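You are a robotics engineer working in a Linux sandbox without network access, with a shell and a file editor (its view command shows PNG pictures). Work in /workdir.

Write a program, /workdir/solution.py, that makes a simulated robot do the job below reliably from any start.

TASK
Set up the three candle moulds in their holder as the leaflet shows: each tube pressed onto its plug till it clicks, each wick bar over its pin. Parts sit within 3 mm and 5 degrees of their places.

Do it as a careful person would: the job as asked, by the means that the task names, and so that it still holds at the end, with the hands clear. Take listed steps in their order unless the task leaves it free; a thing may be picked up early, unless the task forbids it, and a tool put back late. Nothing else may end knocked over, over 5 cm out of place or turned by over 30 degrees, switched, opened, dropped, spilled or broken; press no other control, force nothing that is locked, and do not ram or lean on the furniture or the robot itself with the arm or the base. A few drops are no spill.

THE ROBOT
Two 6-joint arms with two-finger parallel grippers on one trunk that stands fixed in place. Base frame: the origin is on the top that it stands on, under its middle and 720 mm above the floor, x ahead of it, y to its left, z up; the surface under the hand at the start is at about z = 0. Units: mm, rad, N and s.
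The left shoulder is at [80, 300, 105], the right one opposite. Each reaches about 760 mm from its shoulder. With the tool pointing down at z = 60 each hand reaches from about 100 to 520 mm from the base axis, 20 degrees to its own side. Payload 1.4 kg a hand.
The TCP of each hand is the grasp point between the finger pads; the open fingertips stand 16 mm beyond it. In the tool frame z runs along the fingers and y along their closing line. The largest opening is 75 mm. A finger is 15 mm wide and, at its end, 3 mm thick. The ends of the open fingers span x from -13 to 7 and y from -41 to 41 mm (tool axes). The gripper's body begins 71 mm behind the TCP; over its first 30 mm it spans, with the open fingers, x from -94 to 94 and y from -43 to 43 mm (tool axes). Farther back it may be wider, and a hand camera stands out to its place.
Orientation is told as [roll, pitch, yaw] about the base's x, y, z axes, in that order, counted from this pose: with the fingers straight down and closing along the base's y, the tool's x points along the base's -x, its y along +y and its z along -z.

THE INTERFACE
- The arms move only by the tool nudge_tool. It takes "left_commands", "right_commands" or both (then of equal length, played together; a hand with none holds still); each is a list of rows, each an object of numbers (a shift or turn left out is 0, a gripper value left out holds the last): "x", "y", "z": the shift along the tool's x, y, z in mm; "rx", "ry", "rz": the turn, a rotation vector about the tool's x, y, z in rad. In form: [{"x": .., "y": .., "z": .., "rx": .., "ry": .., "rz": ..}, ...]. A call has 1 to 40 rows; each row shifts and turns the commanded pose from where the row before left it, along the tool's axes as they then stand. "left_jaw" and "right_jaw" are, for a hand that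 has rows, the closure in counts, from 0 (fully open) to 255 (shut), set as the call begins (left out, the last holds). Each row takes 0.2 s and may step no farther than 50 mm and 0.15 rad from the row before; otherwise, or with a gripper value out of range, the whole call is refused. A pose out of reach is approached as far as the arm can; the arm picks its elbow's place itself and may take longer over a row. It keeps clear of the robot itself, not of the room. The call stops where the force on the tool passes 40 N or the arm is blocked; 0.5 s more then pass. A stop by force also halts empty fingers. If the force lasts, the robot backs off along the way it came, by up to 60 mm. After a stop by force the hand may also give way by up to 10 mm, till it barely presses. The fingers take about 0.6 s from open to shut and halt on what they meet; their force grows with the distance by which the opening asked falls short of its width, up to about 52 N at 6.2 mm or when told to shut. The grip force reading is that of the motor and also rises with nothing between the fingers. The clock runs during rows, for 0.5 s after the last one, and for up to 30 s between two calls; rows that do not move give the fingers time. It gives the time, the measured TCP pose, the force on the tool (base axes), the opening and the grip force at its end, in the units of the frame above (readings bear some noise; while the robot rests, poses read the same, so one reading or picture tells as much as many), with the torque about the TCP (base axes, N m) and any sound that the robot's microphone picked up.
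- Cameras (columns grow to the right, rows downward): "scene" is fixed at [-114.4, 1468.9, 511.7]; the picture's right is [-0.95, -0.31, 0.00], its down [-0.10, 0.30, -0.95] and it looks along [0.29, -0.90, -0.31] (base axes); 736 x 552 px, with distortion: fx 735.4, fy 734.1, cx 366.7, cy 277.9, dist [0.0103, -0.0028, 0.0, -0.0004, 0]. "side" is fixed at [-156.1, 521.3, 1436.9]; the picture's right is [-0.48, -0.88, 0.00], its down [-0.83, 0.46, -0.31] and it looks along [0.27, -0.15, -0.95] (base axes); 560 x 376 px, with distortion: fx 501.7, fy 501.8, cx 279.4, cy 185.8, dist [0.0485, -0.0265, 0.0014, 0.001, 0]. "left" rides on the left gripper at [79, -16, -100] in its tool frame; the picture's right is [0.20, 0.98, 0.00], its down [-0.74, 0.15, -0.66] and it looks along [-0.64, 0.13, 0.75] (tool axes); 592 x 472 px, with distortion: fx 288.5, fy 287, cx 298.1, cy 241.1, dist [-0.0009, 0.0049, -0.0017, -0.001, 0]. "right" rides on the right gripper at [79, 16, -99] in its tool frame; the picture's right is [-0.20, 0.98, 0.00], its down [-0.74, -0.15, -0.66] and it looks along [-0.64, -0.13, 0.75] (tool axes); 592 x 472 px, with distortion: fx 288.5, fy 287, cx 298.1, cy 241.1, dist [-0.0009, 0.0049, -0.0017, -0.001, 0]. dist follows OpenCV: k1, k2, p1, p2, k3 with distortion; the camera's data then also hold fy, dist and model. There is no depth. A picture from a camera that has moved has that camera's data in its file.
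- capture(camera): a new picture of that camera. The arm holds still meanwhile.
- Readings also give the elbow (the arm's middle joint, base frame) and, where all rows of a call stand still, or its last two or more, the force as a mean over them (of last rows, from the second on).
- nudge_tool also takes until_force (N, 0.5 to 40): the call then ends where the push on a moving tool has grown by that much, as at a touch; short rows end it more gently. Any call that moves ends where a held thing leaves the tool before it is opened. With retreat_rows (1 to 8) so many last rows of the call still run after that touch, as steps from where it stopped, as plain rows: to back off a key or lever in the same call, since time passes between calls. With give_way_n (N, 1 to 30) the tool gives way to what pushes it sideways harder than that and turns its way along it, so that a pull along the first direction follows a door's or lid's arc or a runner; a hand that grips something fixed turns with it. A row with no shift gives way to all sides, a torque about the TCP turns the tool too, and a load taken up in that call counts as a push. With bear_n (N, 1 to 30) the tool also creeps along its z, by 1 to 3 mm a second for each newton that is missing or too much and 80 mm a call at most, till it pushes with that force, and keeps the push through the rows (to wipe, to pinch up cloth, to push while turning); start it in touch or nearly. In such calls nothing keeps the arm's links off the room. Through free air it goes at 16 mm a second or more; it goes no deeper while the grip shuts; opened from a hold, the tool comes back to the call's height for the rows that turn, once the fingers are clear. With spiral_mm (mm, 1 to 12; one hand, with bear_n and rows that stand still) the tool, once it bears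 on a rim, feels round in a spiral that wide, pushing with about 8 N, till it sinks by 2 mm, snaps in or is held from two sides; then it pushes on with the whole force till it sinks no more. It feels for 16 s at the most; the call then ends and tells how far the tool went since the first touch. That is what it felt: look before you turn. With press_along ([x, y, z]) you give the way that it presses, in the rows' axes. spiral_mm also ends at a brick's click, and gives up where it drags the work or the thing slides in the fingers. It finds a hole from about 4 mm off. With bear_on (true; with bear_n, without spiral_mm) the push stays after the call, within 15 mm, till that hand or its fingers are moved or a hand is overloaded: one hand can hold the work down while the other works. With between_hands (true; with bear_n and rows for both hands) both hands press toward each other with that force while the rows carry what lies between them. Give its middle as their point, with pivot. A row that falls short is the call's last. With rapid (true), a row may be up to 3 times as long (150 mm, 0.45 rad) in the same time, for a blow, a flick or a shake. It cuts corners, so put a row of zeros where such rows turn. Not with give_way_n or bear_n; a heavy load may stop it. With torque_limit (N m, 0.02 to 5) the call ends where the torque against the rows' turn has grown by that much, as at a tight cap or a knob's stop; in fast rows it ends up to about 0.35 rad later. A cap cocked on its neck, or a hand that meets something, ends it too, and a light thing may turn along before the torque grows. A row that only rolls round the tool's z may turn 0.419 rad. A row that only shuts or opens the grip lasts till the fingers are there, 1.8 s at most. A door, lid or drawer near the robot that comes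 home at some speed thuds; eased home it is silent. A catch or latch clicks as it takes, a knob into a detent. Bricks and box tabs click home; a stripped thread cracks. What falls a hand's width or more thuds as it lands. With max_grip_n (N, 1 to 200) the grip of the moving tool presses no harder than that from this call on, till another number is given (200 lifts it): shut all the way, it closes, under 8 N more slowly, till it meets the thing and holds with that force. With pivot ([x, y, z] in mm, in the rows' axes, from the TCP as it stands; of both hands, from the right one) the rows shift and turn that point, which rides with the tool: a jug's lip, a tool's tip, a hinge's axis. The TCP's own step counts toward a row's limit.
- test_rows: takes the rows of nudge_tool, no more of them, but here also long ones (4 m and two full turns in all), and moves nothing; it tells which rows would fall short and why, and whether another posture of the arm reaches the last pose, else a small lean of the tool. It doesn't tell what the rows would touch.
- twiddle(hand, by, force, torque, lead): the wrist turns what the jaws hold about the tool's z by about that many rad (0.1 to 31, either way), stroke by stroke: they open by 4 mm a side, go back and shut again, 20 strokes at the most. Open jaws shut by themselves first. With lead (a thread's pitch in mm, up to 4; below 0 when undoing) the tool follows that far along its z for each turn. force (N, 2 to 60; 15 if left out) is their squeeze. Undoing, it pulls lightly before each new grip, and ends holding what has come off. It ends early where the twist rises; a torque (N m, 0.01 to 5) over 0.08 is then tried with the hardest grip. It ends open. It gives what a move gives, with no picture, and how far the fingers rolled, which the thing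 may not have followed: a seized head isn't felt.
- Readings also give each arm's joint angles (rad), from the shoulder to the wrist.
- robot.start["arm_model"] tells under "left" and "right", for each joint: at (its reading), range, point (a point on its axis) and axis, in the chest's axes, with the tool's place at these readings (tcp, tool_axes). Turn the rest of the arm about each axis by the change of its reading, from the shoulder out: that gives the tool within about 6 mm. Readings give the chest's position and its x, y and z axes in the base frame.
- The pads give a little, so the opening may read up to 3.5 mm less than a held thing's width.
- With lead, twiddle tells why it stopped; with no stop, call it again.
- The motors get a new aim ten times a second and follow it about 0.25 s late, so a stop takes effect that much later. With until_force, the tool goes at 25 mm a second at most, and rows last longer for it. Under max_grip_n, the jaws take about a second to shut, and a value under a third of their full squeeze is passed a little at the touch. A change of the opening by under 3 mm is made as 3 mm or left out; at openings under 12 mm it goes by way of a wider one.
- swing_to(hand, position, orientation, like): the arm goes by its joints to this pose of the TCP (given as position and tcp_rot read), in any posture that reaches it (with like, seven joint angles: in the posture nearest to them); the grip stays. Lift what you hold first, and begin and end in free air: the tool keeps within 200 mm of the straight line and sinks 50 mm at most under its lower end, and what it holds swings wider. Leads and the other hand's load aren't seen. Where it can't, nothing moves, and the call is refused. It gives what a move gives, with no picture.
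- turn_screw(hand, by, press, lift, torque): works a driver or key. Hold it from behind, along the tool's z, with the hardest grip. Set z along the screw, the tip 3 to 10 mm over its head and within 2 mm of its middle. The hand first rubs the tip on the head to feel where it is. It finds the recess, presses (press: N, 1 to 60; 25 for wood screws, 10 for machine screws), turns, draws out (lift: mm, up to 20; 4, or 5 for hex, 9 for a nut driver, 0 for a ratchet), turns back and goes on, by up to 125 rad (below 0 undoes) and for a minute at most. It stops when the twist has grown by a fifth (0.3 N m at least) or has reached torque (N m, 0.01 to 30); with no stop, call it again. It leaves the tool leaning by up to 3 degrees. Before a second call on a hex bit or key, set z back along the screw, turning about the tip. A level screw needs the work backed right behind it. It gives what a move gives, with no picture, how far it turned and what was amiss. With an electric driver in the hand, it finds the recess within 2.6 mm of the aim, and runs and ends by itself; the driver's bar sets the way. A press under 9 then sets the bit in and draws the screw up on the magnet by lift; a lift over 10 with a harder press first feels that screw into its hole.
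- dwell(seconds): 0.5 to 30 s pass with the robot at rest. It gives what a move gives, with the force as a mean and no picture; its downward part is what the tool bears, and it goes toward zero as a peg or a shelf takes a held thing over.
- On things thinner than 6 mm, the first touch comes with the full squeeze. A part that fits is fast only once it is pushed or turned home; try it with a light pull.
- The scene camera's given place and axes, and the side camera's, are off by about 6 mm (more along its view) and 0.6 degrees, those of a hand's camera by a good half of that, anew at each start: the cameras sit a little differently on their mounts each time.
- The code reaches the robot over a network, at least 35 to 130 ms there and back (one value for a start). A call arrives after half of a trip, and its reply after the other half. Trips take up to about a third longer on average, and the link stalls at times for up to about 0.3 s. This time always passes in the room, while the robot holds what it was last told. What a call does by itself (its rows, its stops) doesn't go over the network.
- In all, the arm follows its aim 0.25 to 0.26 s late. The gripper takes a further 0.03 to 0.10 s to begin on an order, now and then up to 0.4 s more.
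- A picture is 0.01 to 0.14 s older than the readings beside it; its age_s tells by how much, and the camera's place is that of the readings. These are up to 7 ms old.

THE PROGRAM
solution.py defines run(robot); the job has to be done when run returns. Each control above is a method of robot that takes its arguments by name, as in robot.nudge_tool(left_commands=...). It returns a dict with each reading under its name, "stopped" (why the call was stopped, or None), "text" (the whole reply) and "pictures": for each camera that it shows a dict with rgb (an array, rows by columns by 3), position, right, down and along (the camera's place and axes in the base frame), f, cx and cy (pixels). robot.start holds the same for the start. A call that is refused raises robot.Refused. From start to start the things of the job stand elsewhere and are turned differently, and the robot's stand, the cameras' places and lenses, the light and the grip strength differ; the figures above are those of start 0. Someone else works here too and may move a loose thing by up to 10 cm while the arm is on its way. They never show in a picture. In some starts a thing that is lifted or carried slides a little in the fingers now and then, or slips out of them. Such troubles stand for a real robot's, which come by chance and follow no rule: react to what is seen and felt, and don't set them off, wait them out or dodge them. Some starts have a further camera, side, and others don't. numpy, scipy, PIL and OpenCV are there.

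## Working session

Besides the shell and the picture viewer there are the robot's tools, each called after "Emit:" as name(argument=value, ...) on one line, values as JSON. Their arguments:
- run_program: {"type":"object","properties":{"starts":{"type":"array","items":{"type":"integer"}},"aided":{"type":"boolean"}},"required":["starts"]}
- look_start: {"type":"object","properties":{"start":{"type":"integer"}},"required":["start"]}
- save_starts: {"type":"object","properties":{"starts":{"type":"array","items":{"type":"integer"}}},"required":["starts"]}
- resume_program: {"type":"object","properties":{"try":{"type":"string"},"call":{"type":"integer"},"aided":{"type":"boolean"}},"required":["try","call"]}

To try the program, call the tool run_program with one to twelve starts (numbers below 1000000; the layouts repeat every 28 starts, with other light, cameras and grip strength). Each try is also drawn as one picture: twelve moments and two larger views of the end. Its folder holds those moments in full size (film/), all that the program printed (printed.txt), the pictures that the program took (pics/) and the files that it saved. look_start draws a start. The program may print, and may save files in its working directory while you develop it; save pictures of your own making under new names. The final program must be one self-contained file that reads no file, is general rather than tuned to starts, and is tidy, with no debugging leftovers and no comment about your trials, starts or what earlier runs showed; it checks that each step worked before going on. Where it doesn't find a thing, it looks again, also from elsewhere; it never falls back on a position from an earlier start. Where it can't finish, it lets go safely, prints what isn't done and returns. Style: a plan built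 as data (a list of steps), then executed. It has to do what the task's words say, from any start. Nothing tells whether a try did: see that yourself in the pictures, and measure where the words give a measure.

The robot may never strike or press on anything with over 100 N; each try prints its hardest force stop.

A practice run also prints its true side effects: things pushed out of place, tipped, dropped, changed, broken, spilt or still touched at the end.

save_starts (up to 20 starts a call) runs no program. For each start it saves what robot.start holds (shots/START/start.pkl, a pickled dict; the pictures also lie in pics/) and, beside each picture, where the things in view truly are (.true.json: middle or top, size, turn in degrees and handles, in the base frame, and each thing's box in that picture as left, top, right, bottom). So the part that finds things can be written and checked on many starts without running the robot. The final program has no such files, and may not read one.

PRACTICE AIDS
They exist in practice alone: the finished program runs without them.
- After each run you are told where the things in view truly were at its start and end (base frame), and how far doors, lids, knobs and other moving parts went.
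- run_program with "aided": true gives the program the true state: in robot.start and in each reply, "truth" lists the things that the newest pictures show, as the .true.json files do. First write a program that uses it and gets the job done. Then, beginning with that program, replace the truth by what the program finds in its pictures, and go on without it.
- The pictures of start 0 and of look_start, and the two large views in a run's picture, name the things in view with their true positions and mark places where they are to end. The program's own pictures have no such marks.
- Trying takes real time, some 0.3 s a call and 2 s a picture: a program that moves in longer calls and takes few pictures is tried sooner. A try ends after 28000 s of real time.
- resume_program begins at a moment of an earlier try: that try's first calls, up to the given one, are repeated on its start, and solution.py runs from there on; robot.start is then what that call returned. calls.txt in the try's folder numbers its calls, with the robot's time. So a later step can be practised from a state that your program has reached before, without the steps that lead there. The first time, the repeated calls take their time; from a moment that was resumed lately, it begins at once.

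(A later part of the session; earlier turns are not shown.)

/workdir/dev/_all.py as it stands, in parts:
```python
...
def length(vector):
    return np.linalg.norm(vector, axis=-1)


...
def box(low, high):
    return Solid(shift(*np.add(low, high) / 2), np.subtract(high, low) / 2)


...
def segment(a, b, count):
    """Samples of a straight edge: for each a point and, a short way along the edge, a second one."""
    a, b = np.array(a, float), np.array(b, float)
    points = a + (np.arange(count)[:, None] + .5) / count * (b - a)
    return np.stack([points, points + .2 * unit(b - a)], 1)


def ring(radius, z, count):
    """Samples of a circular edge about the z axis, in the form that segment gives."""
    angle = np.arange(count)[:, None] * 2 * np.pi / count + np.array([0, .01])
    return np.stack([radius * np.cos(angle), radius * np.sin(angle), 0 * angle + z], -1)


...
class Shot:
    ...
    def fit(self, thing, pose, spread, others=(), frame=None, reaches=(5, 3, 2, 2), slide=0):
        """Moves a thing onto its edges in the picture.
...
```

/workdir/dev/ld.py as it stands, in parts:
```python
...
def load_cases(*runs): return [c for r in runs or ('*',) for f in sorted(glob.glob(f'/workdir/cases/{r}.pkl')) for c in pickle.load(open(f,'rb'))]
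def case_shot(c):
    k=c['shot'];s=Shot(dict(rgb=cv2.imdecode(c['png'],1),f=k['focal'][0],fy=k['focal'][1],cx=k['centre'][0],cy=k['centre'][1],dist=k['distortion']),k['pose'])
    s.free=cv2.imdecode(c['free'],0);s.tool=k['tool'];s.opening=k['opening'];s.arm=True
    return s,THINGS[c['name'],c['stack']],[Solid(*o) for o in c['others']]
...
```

View /workdir/pics/a.png

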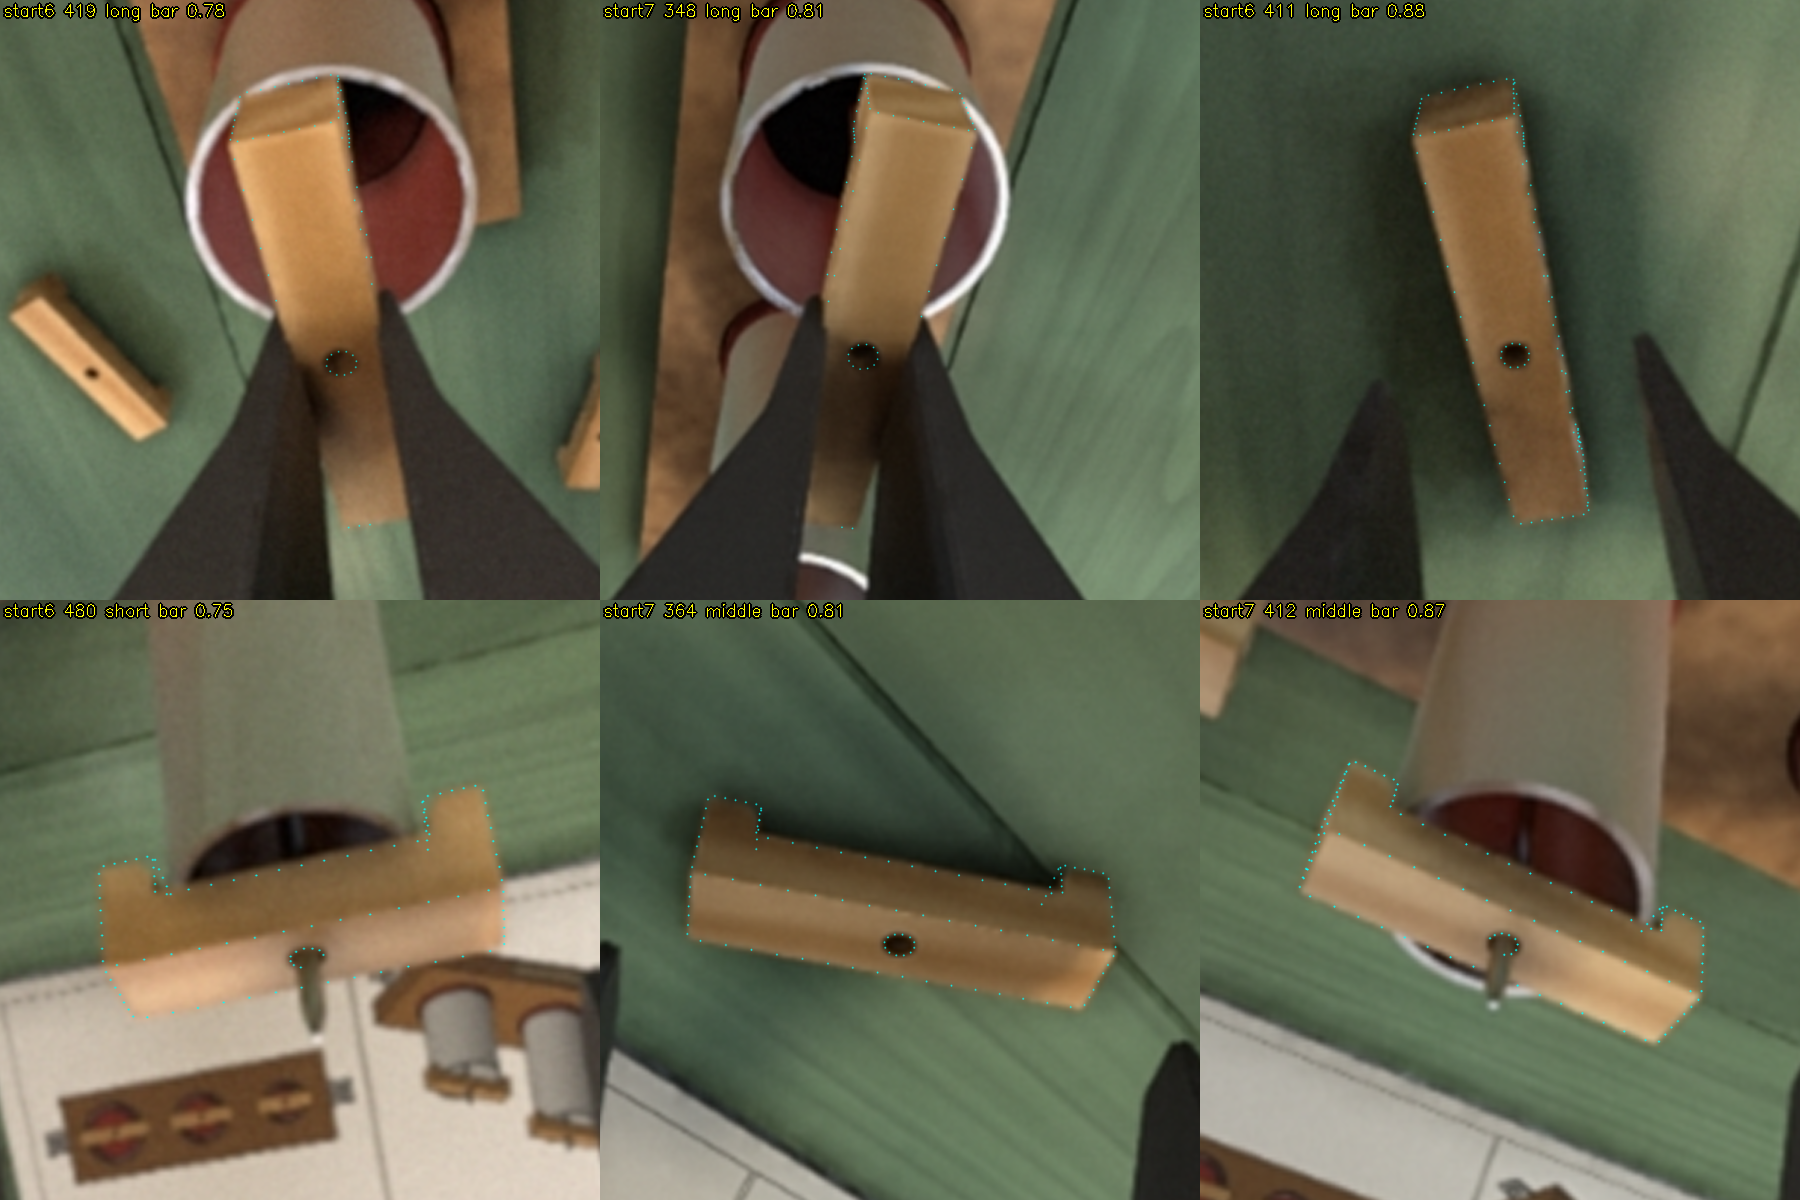

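```bash
cd /workdir && cat > dev/t.py <<'E'
from ld import *
cs=[c for c in load_cases() if 'bar' in c['name'] and c['old'][1]>.55 and not (c['run']=='016_start36' and c['call']>369)]
data=[(c,case_shot(c)) for c in cs][::2]
def trial(cw,ch,hole,foot=8,top=17,fh=7,w=7):
    sup=[]
    for c,(s,t,o) in data:
        x,y=t.span/2,w
        half=[(x,top),(x,0),(x-foot+cw,0),(x-foot,ch),(x-foot,fh)]
        profile=half+[(-a,b) for a,b in half[::-1]]
        lines=[((a[0],side,a[1]),(b[0],side,b[1])) for side in (-y,y) for a,b in zip(profile,np.roll(profile,1,0))]
        lines+=[((a[0],-y,a[1]),(a[0],y,a[1])) for a in profile if a[1]!=ch]
        t.samples=np.vstack([segment(a,b,int(length(np.subtract(a,b))**.5*2)) for a,b in lines]+[ring(hole,z,12) for z in (fh,top)])
        t.solids=[box((-x,-y,fh),(x,y,top)),box((-x,-y,0),(foot-cw-x,y,fh)),box((x-foot+cw,-y,0),(x,y,fh))]
        f=s.fit(t,c['old'][0],c['spread'],o,c['frame'],(2,2));sup.append((f.support,f.count))
    print(cw,ch,hole,foot,top,fh,w,np.mean(sup,0).round(3))
for p in ((.01,3,2.3),(1.5,3,2.3),(2,4,2.3),(2,3,2.3),(2.5,4,2.3),(1.5,4,2.3),(2,4,2.1),(2,4,1.9),(2,4,2.1,8.5),(2.5,4,2.1,8.5),(3,4,2.1,9)): trial(*p)
E
python3 dev/t.py
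```

```text
0.01 3 2.3 8 17 7 7 [ 0.77 79.46]
1.5 3 2.3 8 17 7 7 [ 0.81 83.89]
2 4 2.3 8 17 7 7 [ 0.81 82.42]
2 3 2.3 8 17 7 7 [ 0.81 82.11]
2.5 4 2.3 8 17 7 7 [ 0.8  81.46]
1.5 4 2.3 8 17 7 7 [ 0.82 84.69]
2 4 2.1 8 17 7 7 [ 0.79 80.39]
2 4 1.9 8 17 7 7 [ 0.75 77.23]
2 4 2.1 8.5 17 7 7 [ 0.77 80.35]
2.5 4 2.1 8.5 17 7 7 [ 0.77 79.  ]
3 4 2.1 9 17 7 7 [ 0.74 75.61]
```

```bash
cd /workdir; wc -l src/*.py dev/*.py; cat src/a_geometry.py src/b_robot.py src/c_things.py
```

```text
   154 src/a_geometry.py
   119 src/b_robot.py
   241 src/c_things.py
   257 src/d_vision.py
   146 src/e_arm.py
   186 src/f_scene.py
   112 src/g_survey.py
   226 src/h_survey.py
   127 src/i_planner.py
   280 src/j_handling.py
    46 src/k_job.py
  1894 dev/_all.py
    21 dev/cases.py
     9 dev/crop.py
    24 dev/ex1.py
    36 dev/exlib.py
    54 dev/fing.py
    24 dev/k0.py
    55 dev/kin.py
    38 dev/kin_core.py
   112 dev/ld.py
    26 dev/p1.py
     7 dev/pics.py
    22 dev/rec.py
    25 dev/rp.py
    13 dev/s1.py
    14 dev/s2.py
    22 dev/s3.py
    21 dev/s4.py
    29 dev/s5.py
    33 dev/s6.py
    18 dev/sf.py
    16 dev/sheet.py
    16 dev/t.py
     8 dev/tab.py
   131 dev/vis0.py
    34 dev/why.py
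    10 dev/x1.py
    36 dev/x2.py
     2 dev/x3.py
    18 dev/x4.py
  4662 total
"""Sets up three candle moulds: plugs into the holder, tubes onto the plugs, bars over the pins.

Lengths are in mm and angles in rad.  A pose is a 4 x 4 matrix; most functions also take stacks of them.
"""
import contextlib
import copy
import itertools
from collections import namedtuple

import cv2
import numpy as np
from scipy.sparse.csgraph import dijkstra
from scipy.spatial.transform import Rotation

DEG = np.pi / 180
X, Y, Z = range(3)


class Trouble(Exception):
    """A step did not work out, but may do so when it is tried afresh."""


class NoWay(Trouble):
    """An arm cannot get to a posture; it has not moved."""


# ---------------------------------------------------------------- geometry

def shift(x=0., y=0., z=0.):
    offset = np.stack(np.broadcast_arrays(x, y, z), -1)
    pose = np.tile(np.eye(4), offset.shape[:-1] + (1, 1))
    pose[..., :3, 3] = offset
    return pose


def turn(axis, angle):
    pose = np.tile(np.eye(4), np.shape(angle) + (1, 1))
    i, j = (axis + 1) % 3, (axis + 2) % 3
    pose[..., i, i] = pose[..., j, j] = np.cos(angle)
    pose[..., j, i] = np.sin(angle)
    pose[..., i, j] = -np.sin(angle)
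    return pose


def twist(motion):
    """The pose that a shift and a rotation vector stand for."""
    pose = shift(*np.moveaxis(np.asarray(motion, float)[..., :3], -1, 0))
    pose[..., :3, :3] = Rotation.from_rotvec(np.asarray(motion, float)[..., 3:]).as_matrix()
    return pose


def untwist(pose):
    return np.concatenate([pose[..., :3, 3], Rotation.from_matrix(pose[..., :3, :3]).as_rotvec()], -1)


inverse = np.linalg.inv


def apply(pose, points):
    return points @ np.swapaxes(pose[..., :3, :3], -1, -2) + pose[..., None, :3, 3]


def length(vector):
    return np.linalg.norm(vector, axis=-1)


def unit(vector):
    return vector / np.maximum(length(vector), 1e-9)[..., None]


def apart(a, b):
    """Distance between the origins of two poses."""
    return length(a[..., :3, 3] - b[..., :3, 3])


def between(a, b, shares):
    """Poses on the straight way from a to b."""
    return a @ twist(np.outer(shares, untwist(inverse(a) @ b)))


def least_squares(residual, start, spread, softness, rounds=4):
    """Robust Gauss-Newton with a zero-mean prior.  Gives the solution and the information in the data."""
    x = np.array(start, float)
    for _ in range(rounds):
        r = residual(x)
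        slope = np.array([(residual(x + step) - r) / 1e-4 for step in 1e-4 * np.eye(len(x))]).T
        weight = 1 / (1 + (r / softness) ** 2)
        information = slope.T @ (slope * weight[:, None])
        x -= np.linalg.solve(information + np.diag(spread ** -2.), slope.T @ (weight * r) + x / spread ** 2)
    return x, information


class Solid(namedtuple('Solid', 'pose half')):
    """A box (three half sizes) or a cylinder about z (radius and half height)."""

    def at(self, pose):
        return Solid(pose @ self.pose, self.half)

    def distance(self, points):
        x, y, z = np.moveaxis(np.abs((points - self.pose[:3, 3]) @ self.pose[:3, :3]), -1, 0)
        reach = (x, y, z) if len(self.half) == 3 else (np.sqrt(x * x + y * y), z)
        over = [r - h for r, h in zip(reach, self.half)]
        return np.sqrt(sum(np.maximum(o, 0) ** 2 for o in over)) + np.minimum(np.maximum.reduce(over), 0)

    def corners(self):
        """Points whose convex hull is the solid."""
        if len(self.half) == 3:
            return apply(self.pose, np.array(list(itertools.product((-1, 1), repeat=3))) * self.half)
        radius, height = self.half
        return apply(self.pose, np.vstack([ring(radius, z, 24)[:, 0] for z in (-height, height)]))


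def box(low, high):
    return Solid(shift(*np.add(low, high) / 2), np.subtract(high, low) / 2)


def cylinder(radius, bottom, top):
    return Solid(shift(z=(bottom + top) / 2), (radius, (top - bottom) / 2))


def segment(a, b, count):
    """Samples of a straight edge: for each a point and, a short way along the edge, a second one."""
    a, b = np.array(a, float), np.array(b, float)
    points = a + (np.arange(count)[:, None] + .5) / count * (b - a)
    return np.stack([points, points + .2 * unit(b - a)], 1)


def ring(radius, z, count):
    """Samples of a circular edge about the z axis, in the form that segment gives."""
    angle = np.arange(count)[:, None] * 2 * np.pi / count + np.array([0, .01])
    return np.stack([radius * np.cos(angle), radius * np.sin(angle), 0 * angle + z], -1)


def beads(a, b, radius, count):
    """A row of spheres (x, y, z, radius)."""
    return np.c_[np.linspace(a, b, count), np.full(count, radius)]


def hoop(radius, z, thickness):
    """Spheres on a circle about the z axis."""
    return np.c_[ring(radius, z, 12)[:, 0], np.full(12, thickness)]


def narrow(room, frames, spheres, solids):
    """Lowers room to the gaps between spheres that ride on these frames and solids, each with an allowance."""
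    middle = spheres[:, :3].mean(0)
    reach = np.max(length(spheres[:, :3] - middle) + spheres[:, 3])
    centres, hubs = apply(frames, spheres[:, :3]), apply(frames, middle[None])[:, 0]
    for solid, allowance in solids:
        near = solid.distance(hubs) - reach - allowance < room
        if near.any():
            room[near] = np.minimum(room[near], (solid.distance(centres[near]) - spheres[:, 3]).min(1) - allowance)


# ---------------------------------------------------------------- the robot's build

SIDES = {'left': 1, 'right': -1}
ARM_BASE = np.array([60., 300., 105.])
SHOULDER, UPPER_ARM, FOREARM, WRIST = 20., 264.05, np.array([245., 0., 60.]), 74.
TOOL = np.array([44., 0., 166.3])
DOWN = turn(Y, np.pi)
JOINT_LOW = np.array([-2.583, -1.535, .035, -1.535, .2, -2.059])
JOINT_HIGH = np.array([3.019, 2.059, 3.054, 1.535, 2.94, 2.059])
STIFFNESS = np.array([80., 80., 80., 10., 10., 10.])  # N m per rad
FRICTION = np.array([.25, .65, .55, .55, .4, .5]) * DEG  # by how much a joint trails its aim
MASSES = [(1, (0, 0, 132), 1.4), (2, (130, 0, 50), 1.), (4, (0, 0, 0), .5), (5, (-40, 0, -105), .9)]  # link, place, kg
WIDEST = 75.


def links(side, q):
    """The frames of the six links; the last one is the tool's."""
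    q = np.moveaxis(q, -1, 0)
    steps = [shift(*ARM_BASE * (1, side, 1)) @ turn(Z, -side * q[0]),
             shift(SHOULDER) @ turn(Y, q[1]),
             shift(z=UPPER_ARM) @ turn(Y, q[2] - np.pi / 2),
             shift(*FOREARM) @ turn(Y, q[3] - np.pi / 2),
             shift(z=-WRIST) @ turn(X, side * (q[4] - np.pi / 2)),
             turn(Z, side * q[5]) @ DOWN @ shift(*TOOL)]
    return list(itertools.accumulate(steps, np.matmul))


def joints_for(side, tool):
    """Joint angles for tool poses; NaN where they are out of reach."""
    x, y, z = np.moveaxis(tool[..., :3, 3] - tool[..., :3, :3] @ TOOL - ARM_BASE * (1, side, 1), -1, 0)
    heading = np.arctan2(y, x)
    local = turn(Z, -heading) @ tool @ DOWN
    pitch = np.arctan2(local[..., 0, 2], local[..., 2, 2])
    lean = np.arcsin(np.clip(-local[..., 1, 2], -1, 1))
    roll = np.arctan2(local[..., 1, 0], local[..., 1, 1])
    out, up = np.hypot(x, y) - SHOULDER + WRIST * np.sin(pitch), z + WRIST * np.cos(pitch)
    fore = length(FOREARM)
    cosine = (out ** 2 + up ** 2 - UPPER_ARM ** 2 - fore ** 2) / (2 * UPPER_ARM * fore)
    bend = np.arccos(np.where(np.abs(cosine) < 1, cosine, np.nan))
    shoulder = np.arctan2(out, up) - np.arctan2(fore * np.sin(bend), UPPER_ARM + fore * np.cos(bend))
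    elbow = bend + np.arctan2(FOREARM[Z], FOREARM[X])
    return np.stack([-side * heading, shoulder, elbow, pitch + np.pi - shoulder - elbow,
                     np.pi / 2 + side * lean, side * roll], -1)


def joint_axes(side, frames):
    """A point on each joint's axis, and the axis."""
    points = np.stack([frame[..., :3, 3] for frame in frames[:5] + frames[4:5]], -2)
    columns = [(Z, -side), (Y, 1), (Y, 1), (Y, 1), (X, side), (Z, -side)]
    return points, np.stack([sign * frame[..., :3, axis] for frame, (axis, sign) in zip(frames, columns)], -2)


def joint_torques(side, frames, point, force):
    """Torques (N m) about the joints from a force (N) at a point."""
    origins, axes = joint_axes(side, frames)
    return np.sum(np.cross(point[..., None, :] - origins, force) * axes, -1) / 1000


def weight_torques(side, q):
    frames = links(side, q)
    return sum(joint_torques(side, frames, (frames[link] @ shift(*place))[..., :3, 3], (0, 0, -9.81 * mass))
               * (np.arange(6) <= link) for link, place, mass in MASSES)


def finger_spheres(opening):
    """Small spheres that cover both fingers; rows give depth, back edge and thickness."""
    rows = [(14.5, -5, 3), (8, -12, 4), (0, -19, 5.5), (-9, -28, 7), (-19, -37, 11), (-31, -49, 16), (-44, -62, 22), (-57, -82, 25)]
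    one = np.vstack([beads((6.5 - t / 2, opening / 2 + t / 2, z), (back + t / 2, opening / 2 + t / 2, z), t / 2,
                           int((6.5 - back) / (t + 3)) + 2) for z, back, t in rows])
    return np.vstack([one, one * (1, -1, 1, 1)])


def hand_spheres(side):
    """The gripper's body, its motor and the camera on its stalk, in the tool's frame."""
    return np.vstack([beads((-76, y, -84), (-11, y, -84), 22, 3) for y in (-26, 0, 26)]
                     + [beads((-44, 0, -120), (-44, 0, -165), 35, 3), beads((-5, 0, -116), (62, -14 * side, -118), 11, 5),
                        [(86, -17 * side, -108, 19)]])


LINK_SPHERES = {1: beads((0, 0, 0), (0, 0, UPPER_ARM), 42, 7),
                2: np.vstack([[(18, 0, 38, 44)], beads((55, 0, 60), (245, 0, 60), 38, 6)]),
                3: beads((0, 0, -45), (66, 0, -70), 37, 3)}
LINK_BOXES = [(1, box((-38, -42, -35), (38, 42, UPPER_ARM + 40))), (2, box((-30, -40, 20), (280, 40, 98))),
              (3, box((-35, -36, -110), (102, 36, 0))), (5, box((-98, -64, -200), (10, 64, 16))),
              (5, box((0, -34, -130), (104, 34, -90)))]
MAST = [cylinder(57, 0, 44), cylinder(42, 44, 130), cylinder(27, 0, 900).at(shift(z=110) @ turn(Y, -.273))]


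def arm_foot(side):
    place = shift(ARM_BASE[X], side * ARM_BASE[Y])
    return [cylinder(48, 0, 125).at(place), box((-38, -102, 0), (38, 102, 10)).at(place)]


def gripper_hulls(opening):
    """Convex shapes, in the tool's frame, that cover what the gripper hides from its own camera."""
    cuts = [[(x, opening / 2 + y, z) for x in (6.3, back) for y in (0, thickness)]
            for z, back, thickness in [(16, -7, 3), (-10, -29, 7.4), (-54, -72, 26), (-69, -90, 26)]]
    fingers = [np.array(a + b) * (1, sign, 1) for a, b in zip(cuts, cuts[1:]) for sign in (-1, 1)]
    return fingers + [box((-94, -46, -112), (9, 46, -60)).corners()]


def camera_mount(side):
    """Where the hand's camera is meant to sit in the tool's frame."""
    right, along = np.array([.2032 * side, .9791, 0]), np.array([-.6429, .1335 * side, .7542])
    mount = shift(79., -16.4 * side, -99.3)
    mount[:3, :3] = Rotation.from_matrix(np.transpose([right, np.cross(along, right), along])).as_matrix()
    return mount


def finger_outline(opening):
    """Samples of the edges that the fingers show to the hand's camera, in the tool's frame."""
    outer = [(5.8, 3.3, 13), (5.8, 5.6, 0), (5.8, 7.4, -10), (5.8, 10.6, -18), (5.8, 17.8, -35), (5.8, 24.8, -52)]
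    inner = [(-8.8, .2, 13), (-14.4, .2, 7), (-24.7, .6, -5), (-38.4, 1.5, -20), (-51.8, 2.4, -35)]
    tip = [(4.2, .7, 18.6), (4.2, 1.8, 18.6)]
    one = np.vstack([segment(a, b, 6) for line in (outer, inner, tip) for a, b in zip(line, line[1:])])
    one += (0, opening / 2, 0)
    return np.vstack([one, one * (1, -1, 1)])


# ---------------------------------------------------------------- the things on the table

Mould = namedtuple('Mould', 'name bar_name pocket_x plug_radius tube_length')
MOULDS = [Mould('stout', 'long', -90., 30., 70.), Mould('middle', 'middle', 0., 25., 100.),
          Mould('slim', 'short', 85., 20., 130.)]
HOLDER_TOP, POCKET_FLOOR, TUBE_WALL = 22., 14., 2.
FLANGE, SPIGOT, PIN_RADIUS, PIN_OVER_TUBE = 13., 23., 1.5, 24.
BAR_WIDTH, BAR_HEIGHT, BAR_FOOT = 14., 17., 7.
TABLE, RED, WOOD, GREY, GLINT = range(5)  # the colours that are told apart; GLINT is a thin bright line
Holds = namedtuple('Holds', 'poses widths costs seat_costs')


def box_edges(low, high, counts):
    """Samples of a box's edges; counts gives their number along x, y and z."""
    corners = np.array(list(itertools.product(*zip(low, high))), float)
    return np.vstack([segment(a, b, counts[np.argmax(a != b)])
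                      for a, b in itertools.combinations(corners, 2) if np.sum(a != b) == 1])


def flanks(radius, bottom, top, eye, count):
    """Samples of the two lines where the side of a cylinder turns away from the eye."""
    half = np.arccos(min(1, radius / np.hypot(eye[X], eye[Y])))
    angles = np.arctan2(eye[Y], eye[X]) + np.array([-half, half])
    return np.vstack([segment((x, y, bottom), (x, y, top), count)
                      for x, y in zip(radius * np.cos(angles), radius * np.sin(angles))])


class Thing:
    """Its shape is given in its own frame: solids that fill it, and the edges that an eye may see."""
    pose = None

    def solids_at(self, pose=None):
        return [solid.at(self.pose if pose is None else pose) for solid in self.solids]

    def hull(self):
        """Points whose convex hull is the patch of its colour."""
        return np.vstack([solid.corners() for solid in self.solids if min(solid.half) > PIN_RADIUS])

    def shows_heading(self, pose):
        """Whether a turn about the vertical is to be told from its edges."""
        return False

    def shows_rim_only(self, pose):
        return False


class Holder(Thing):
    """The origin lies under the middle pocket, and x points to the slim one."""
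    name, colour, seat = 'holder', WOOD, np.eye(4)
    low, high = (-140, -45, 0), (130, 45, HOLDER_TOP)
    solids = [box(low, high)]

    def edges(self, eye):
        rims = [ring(mould.plug_radius + 1, HOLDER_TOP, 40) + (mould.pocket_x, 0, 0) for mould in MOULDS]
        return np.vstack([box_edges(self.low, self.high, (44, 18, 4))] + rims)


class Leaflet(Thing):
    """A board that leans back on a foot; it faces along its -y."""
    name, colour = 'leaflet', GREY
    slope = np.arctan2(265, 136)
    solids = [box((-210, 0, -25), (210, 298, 0)).at(shift(y=-96) @ turn(X, slope)), box((-210, -20, 0), (210, 97, 130))]


class Stack(Thing):
    """Things in their seats, taken as one.  Its frame is the holder's."""

    def __init__(self, *things):
        self.things, self.name = things, things[-1].name
        self.solids = [solid for thing in things for solid in thing.solids_at(thing.seat)]

    def edges(self, eye):
        return np.vstack([apply(thing.seat, thing.edges(apply(inverse(thing.seat), eye[None])[0])) for thing in self.things])


def only(allowed, cost):
    return np.where(allowed, cost, np.inf)


def joined(*holds):
    return Holds(*map(np.concatenate, zip(*holds)))


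class Part(Thing):
    """A loose part.  While it is held, grip is its pose in the tool's frame.

    rests are the ways in which it may lie on the table, and turns the motions that leave it looking the same.
    holds are poses of the tool in its frame; each has a cost, and a further one for putting the part in its seat.
    askew are errors of its pose that the closing fingers put right, each with a cost.
    seat is its place in the holder's frame, on the stack called base.  It comes down there from the height lift,
    its tip meets the base at the height entry unless it is lined up, and it is let go at the height release.
    leeway is how far it may then seem to be off: sideways, in height, in tilt and in heading.
    """
    grip, is_round, is_seated, is_upset = None, True, False, False
    tip, release, back_off, askew = np.eye(4), 0., 55., [(np.eye(4), 0.)]

    def __init__(self, mould):
        self.mould, self.tube_radius = mould, mould.plug_radius - 2

    def holds_across(self, width, heights, tilts, ahead, frame=np.eye(4), cost=0.):
        """The fingers close on the frame's z axis, this far beyond the TCP, and lean away from the camera by the tilt."""
        height, tilt = np.array(list(itertools.product(heights, tilts))).T
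        poses = frame @ shift(z=height) @ turn(Y, -tilt * DEG) @ DOWN @ shift(z=-ahead)
        room = np.full(len(poses), 50.)
        for side in SIDES.values():
            narrow(room, poses, hand_spheres(side), [(solid, 0) for solid in self.solids])
        costs, seat_costs = self.judge(height, tilt)
        return Holds(*(column[room > 3] for column in (poses, np.full(len(poses), width), costs + cost, seat_costs + cost)))

    def resting(self, rotation):
        """Its pose on the table when it is turned so."""
        return shift(z=-min(solid.corners()[:, Z].min() for solid in self.solids_at(rotation))) @ rotation

    def upset(self):
        """From now on it may also lie as it would after a fall."""
        if not self.is_upset:
            rests, holds = self.fallen()
            self.rests, self.holds, self.is_upset = self.rests + rests, joined(self.holds, *holds), True

    def fallen(self):
        return [], []

    def sits_well(self, offset):
        motion = np.abs(untwist(offset))
        return all(np.less((length(motion[:2]), motion[2], length(motion[3:5]), motion[5]), self.leeway))

    def spheres(self, pose):
        return np.c_[apply(pose, self.beads[:, :3]), self.beads[:, 3]]

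    def shows_heading(self, pose):
        return not self.is_round or abs(pose[Z, Z]) < .9

    def rested(self, pose):
        """The nearest pose in which it rests on the table."""
        rests = (np.array(self.rests)[:, None] @ self.turns).reshape(-1, 4, 4)
        rest = rests[np.argmax(rests[:, Z, :3] @ pose[Z, :3])]
        (a, b), (c, d) = (pose @ inverse(rest))[:2, :2]
        return shift(*pose[:2, 3]) @ turn(Z, np.arctan2(c - b, a + d)) @ rest


class Plug(Part):
    """The origin is the middle of its underside, and z runs up the pin."""
    colour, lift, entry, back_off = RED, 35., HOLDER_TOP - POCKET_FLOOR, 45.
    turns, leeway = turn(Z, np.arange(0, 360, 15) * DEG), (2.5, 2.2, 3 * DEG, np.inf)

    def __init__(self, mould, holder):
        super().__init__(mould)
        self.name, self.seat, self.base = f'{mould.name} plug', shift(mould.pocket_x, 0, POCKET_FLOOR), Stack(holder)
        self.height = FLANGE + mould.tube_length + PIN_OVER_TUBE
        radius = mould.plug_radius
        self.solids = [cylinder(radius, 0, FLANGE), cylinder(radius - 4.5, FLANGE, 20), cylinder(radius - 6, 20, SPIGOT),
                       cylinder(PIN_RADIUS, SPIGOT, self.height)]
        self.beads = np.vstack([hoop(radius - 8, 10, 11), beads((0, 0, 20), (0, 0, self.height), 4, 20)])
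        self.rests = [np.eye(4)]
        self.holds = self.holds_across(2 * PIN_RADIUS, self.height - np.array([15, 35, 55]), range(-50, 81, 10), 0)

    def fallen(self):
        lying = self.resting(turn(Y, np.pi / 2 + np.arctan2(self.mould.plug_radius - 1, self.height - FLANGE)))
        return [lying, turn(Z, np.pi) @ lying], [self.holds_across(2 * PIN_RADIUS, [46], range(-90, 91, 10), 8, cost=3)]

    def judge(self, height, tilt):
        return height / 40, only((tilt > -35) & (tilt < 55), np.abs(tilt - 12) / 12)

    def edges(self, eye):
        radius = self.mould.plug_radius
        return np.vstack([ring(radius, 1, 48), ring(radius, FLANGE, 48), ring(radius - 4.5, 20, 48),
                          flanks(radius, 2, FLANGE - 1, eye, 5), flanks(PIN_RADIUS, 30, self.height - 5, eye, 22)])


class Tube(Part):
    """The origin is its middle, and z is its axis."""
    colour, entry, presses, has_clicked = GREY, SPIGOT - FLANGE, 0, False
    turns, leeway = np.vstack([Plug.turns, Plug.turns @ DOWN]), (3, 2.5, 3 * DEG, np.inf)

    def __init__(self, plug):
        super().__init__(plug.mould)
        self.name, self.half = f'{self.mould.name} tube', self.mould.tube_length / 2
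        self.seat, self.base = plug.seat @ shift(z=FLANGE + self.half), Stack(*plug.base.things, plug)
        self.lift, self.tip = 2 * self.half + PIN_OVER_TUBE + 15, shift(z=-self.half)
        self.solids = [cylinder(self.tube_radius, -self.half, self.half)]
        self.beads = np.vstack([hoop(self.tube_radius - 6, z, 8) for z in np.linspace(5 - self.half, self.half - 5, 9)])
        self.rests = [self.resting(np.eye(4)), self.resting(turn(Y, np.pi / 2))]
        self.holds = joined(self.holds_across(2 * self.tube_radius, np.arange(self.half - 20, -4, -10.), range(-90, 91, 8), 4),
                            self.holds_across(2 * self.tube_radius, [0, self.half - 20], range(-90, 91, 15), 12, cost=12))

    def judge(self, height, tilt):
        return np.abs(height) / 40, only((tilt > 0) & (tilt < 65), np.abs(tilt - 14) / 6 + np.maximum(0, tilt - 40))

    def shows_rim_only(self, pose):
        """Standing, its side mirrors the table."""
        return not self.shows_heading(pose)

    def edges(self, eye):
        return np.vstack([ring(self.tube_radius - wall, z, 48) for z in (-self.half, self.half) for wall in (0, TUBE_WALL)]
                         + [flanks(self.tube_radius, 2 - self.half, self.half - 2, eye, 30)])


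class Bar(Part):
    """The origin lies under the hole, level with the soles of its feet, and x runs along it."""
    colour, is_round, lift, entry, release, back_off = WOOD, False, PIN_OVER_TUBE + 14, PIN_OVER_TUBE, 3., 32.
    turns, tip, leeway = turn(Z, np.array([0, np.pi])), shift(z=BAR_FOOT), (3, 2.5, 4 * DEG, 3 * DEG)
    askew = [(shift(z=12) @ turn(Z, yaw * DEG) @ turn(X, roll * DEG) @ shift(z=-12), 9. * (abs(yaw) + abs(roll)) / 20)
             for yaw in (0, -24, 24) for roll in (0, -18, 18)]

    def __init__(self, plug, tube):
        super().__init__(plug.mould)
        self.name, self.span = f'{self.mould.bar_name} bar', 2 * self.mould.plug_radius + 14
        self.seat, self.base = tube.seat @ shift(z=tube.half - BAR_FOOT), Stack(plug, tube)
        x, y = self.span / 2, BAR_WIDTH / 2
        self.solids = [box((-x, -y, BAR_FOOT), (x, y, BAR_HEIGHT)),
                       box((-x, -y, 0), (8 - x, y, BAR_FOOT)), box((x - 8, -y, 0), (x, y, BAR_FOOT))]
        self.beads = beads((6 - x, 0, 9), (x - 6, 0, 9), 11, 8)
        self.rests = [np.eye(4)]
        profile = [(-x, 0), (-x, BAR_HEIGHT), (x, BAR_HEIGHT), (x, 0), (x - 8, 0), (x - 8, BAR_FOOT), (8 - x, BAR_FOOT), (8 - x, 0)]
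        lines = [((a[0], side, a[1]), (b[0], side, b[1])) for side in (-y, y) for a, b in zip(profile, np.roll(profile, 1, 0))]
        lines += [((a[0], -y, a[1]), (a[0], y, a[1])) for a in profile]
        self.samples = np.vstack([segment(a, b, int(length(np.subtract(a, b)) ** .5 * 2)) for a, b in lines]
                                 + [ring(2.3, z, 12) for z in (BAR_FOOT, BAR_HEIGHT)])
        self.fits_lengthwise, tilts = self.span < WIDEST - 8, range(-50, 66, 5)
        self.holds = self.holds_across(BAR_WIDTH, [15], tilts, 10)
        if self.fits_lengthwise:
            self.holds = joined(self.holds, self.holds_across(self.span, [12], tilts, 10, turn(Z, np.pi / 2)))

    def fallen(self):
        """It is turned upright about its length if the fingers span that, and else by standing it on one end."""
        tilts, middle = range(-165, 181, 15), shift(z=BAR_HEIGHT / 2 + 1)
        if self.fits_lengthwise:
            holds = [self.holds_across(self.span, [0], tilts, 11, middle @ turn(Z, np.pi / 2), 3)]
        else:
            holds = [self.holds_across(BAR_WIDTH, [0], tilts, 11, middle, 3),
                     self.holds_across(BAR_HEIGHT - BAR_FOOT, [0], tilts, 12, shift(z=12) @ turn(X, np.pi / 2), 3)]
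        rotations = [turn(axis, angle * DEG) for axis, angle in ((X, 90), (X, -90), (Y, 90), (Y, -90), (X, 180))]
        return [self.resting(rotation) for rotation in rotations], holds

    def judge(self, height, tilt):
        return np.minimum(np.abs(tilt - 10) / 15, 4), only(np.abs(tilt) < 66, 0)

    def edges(self, eye):
        return self.samples
```

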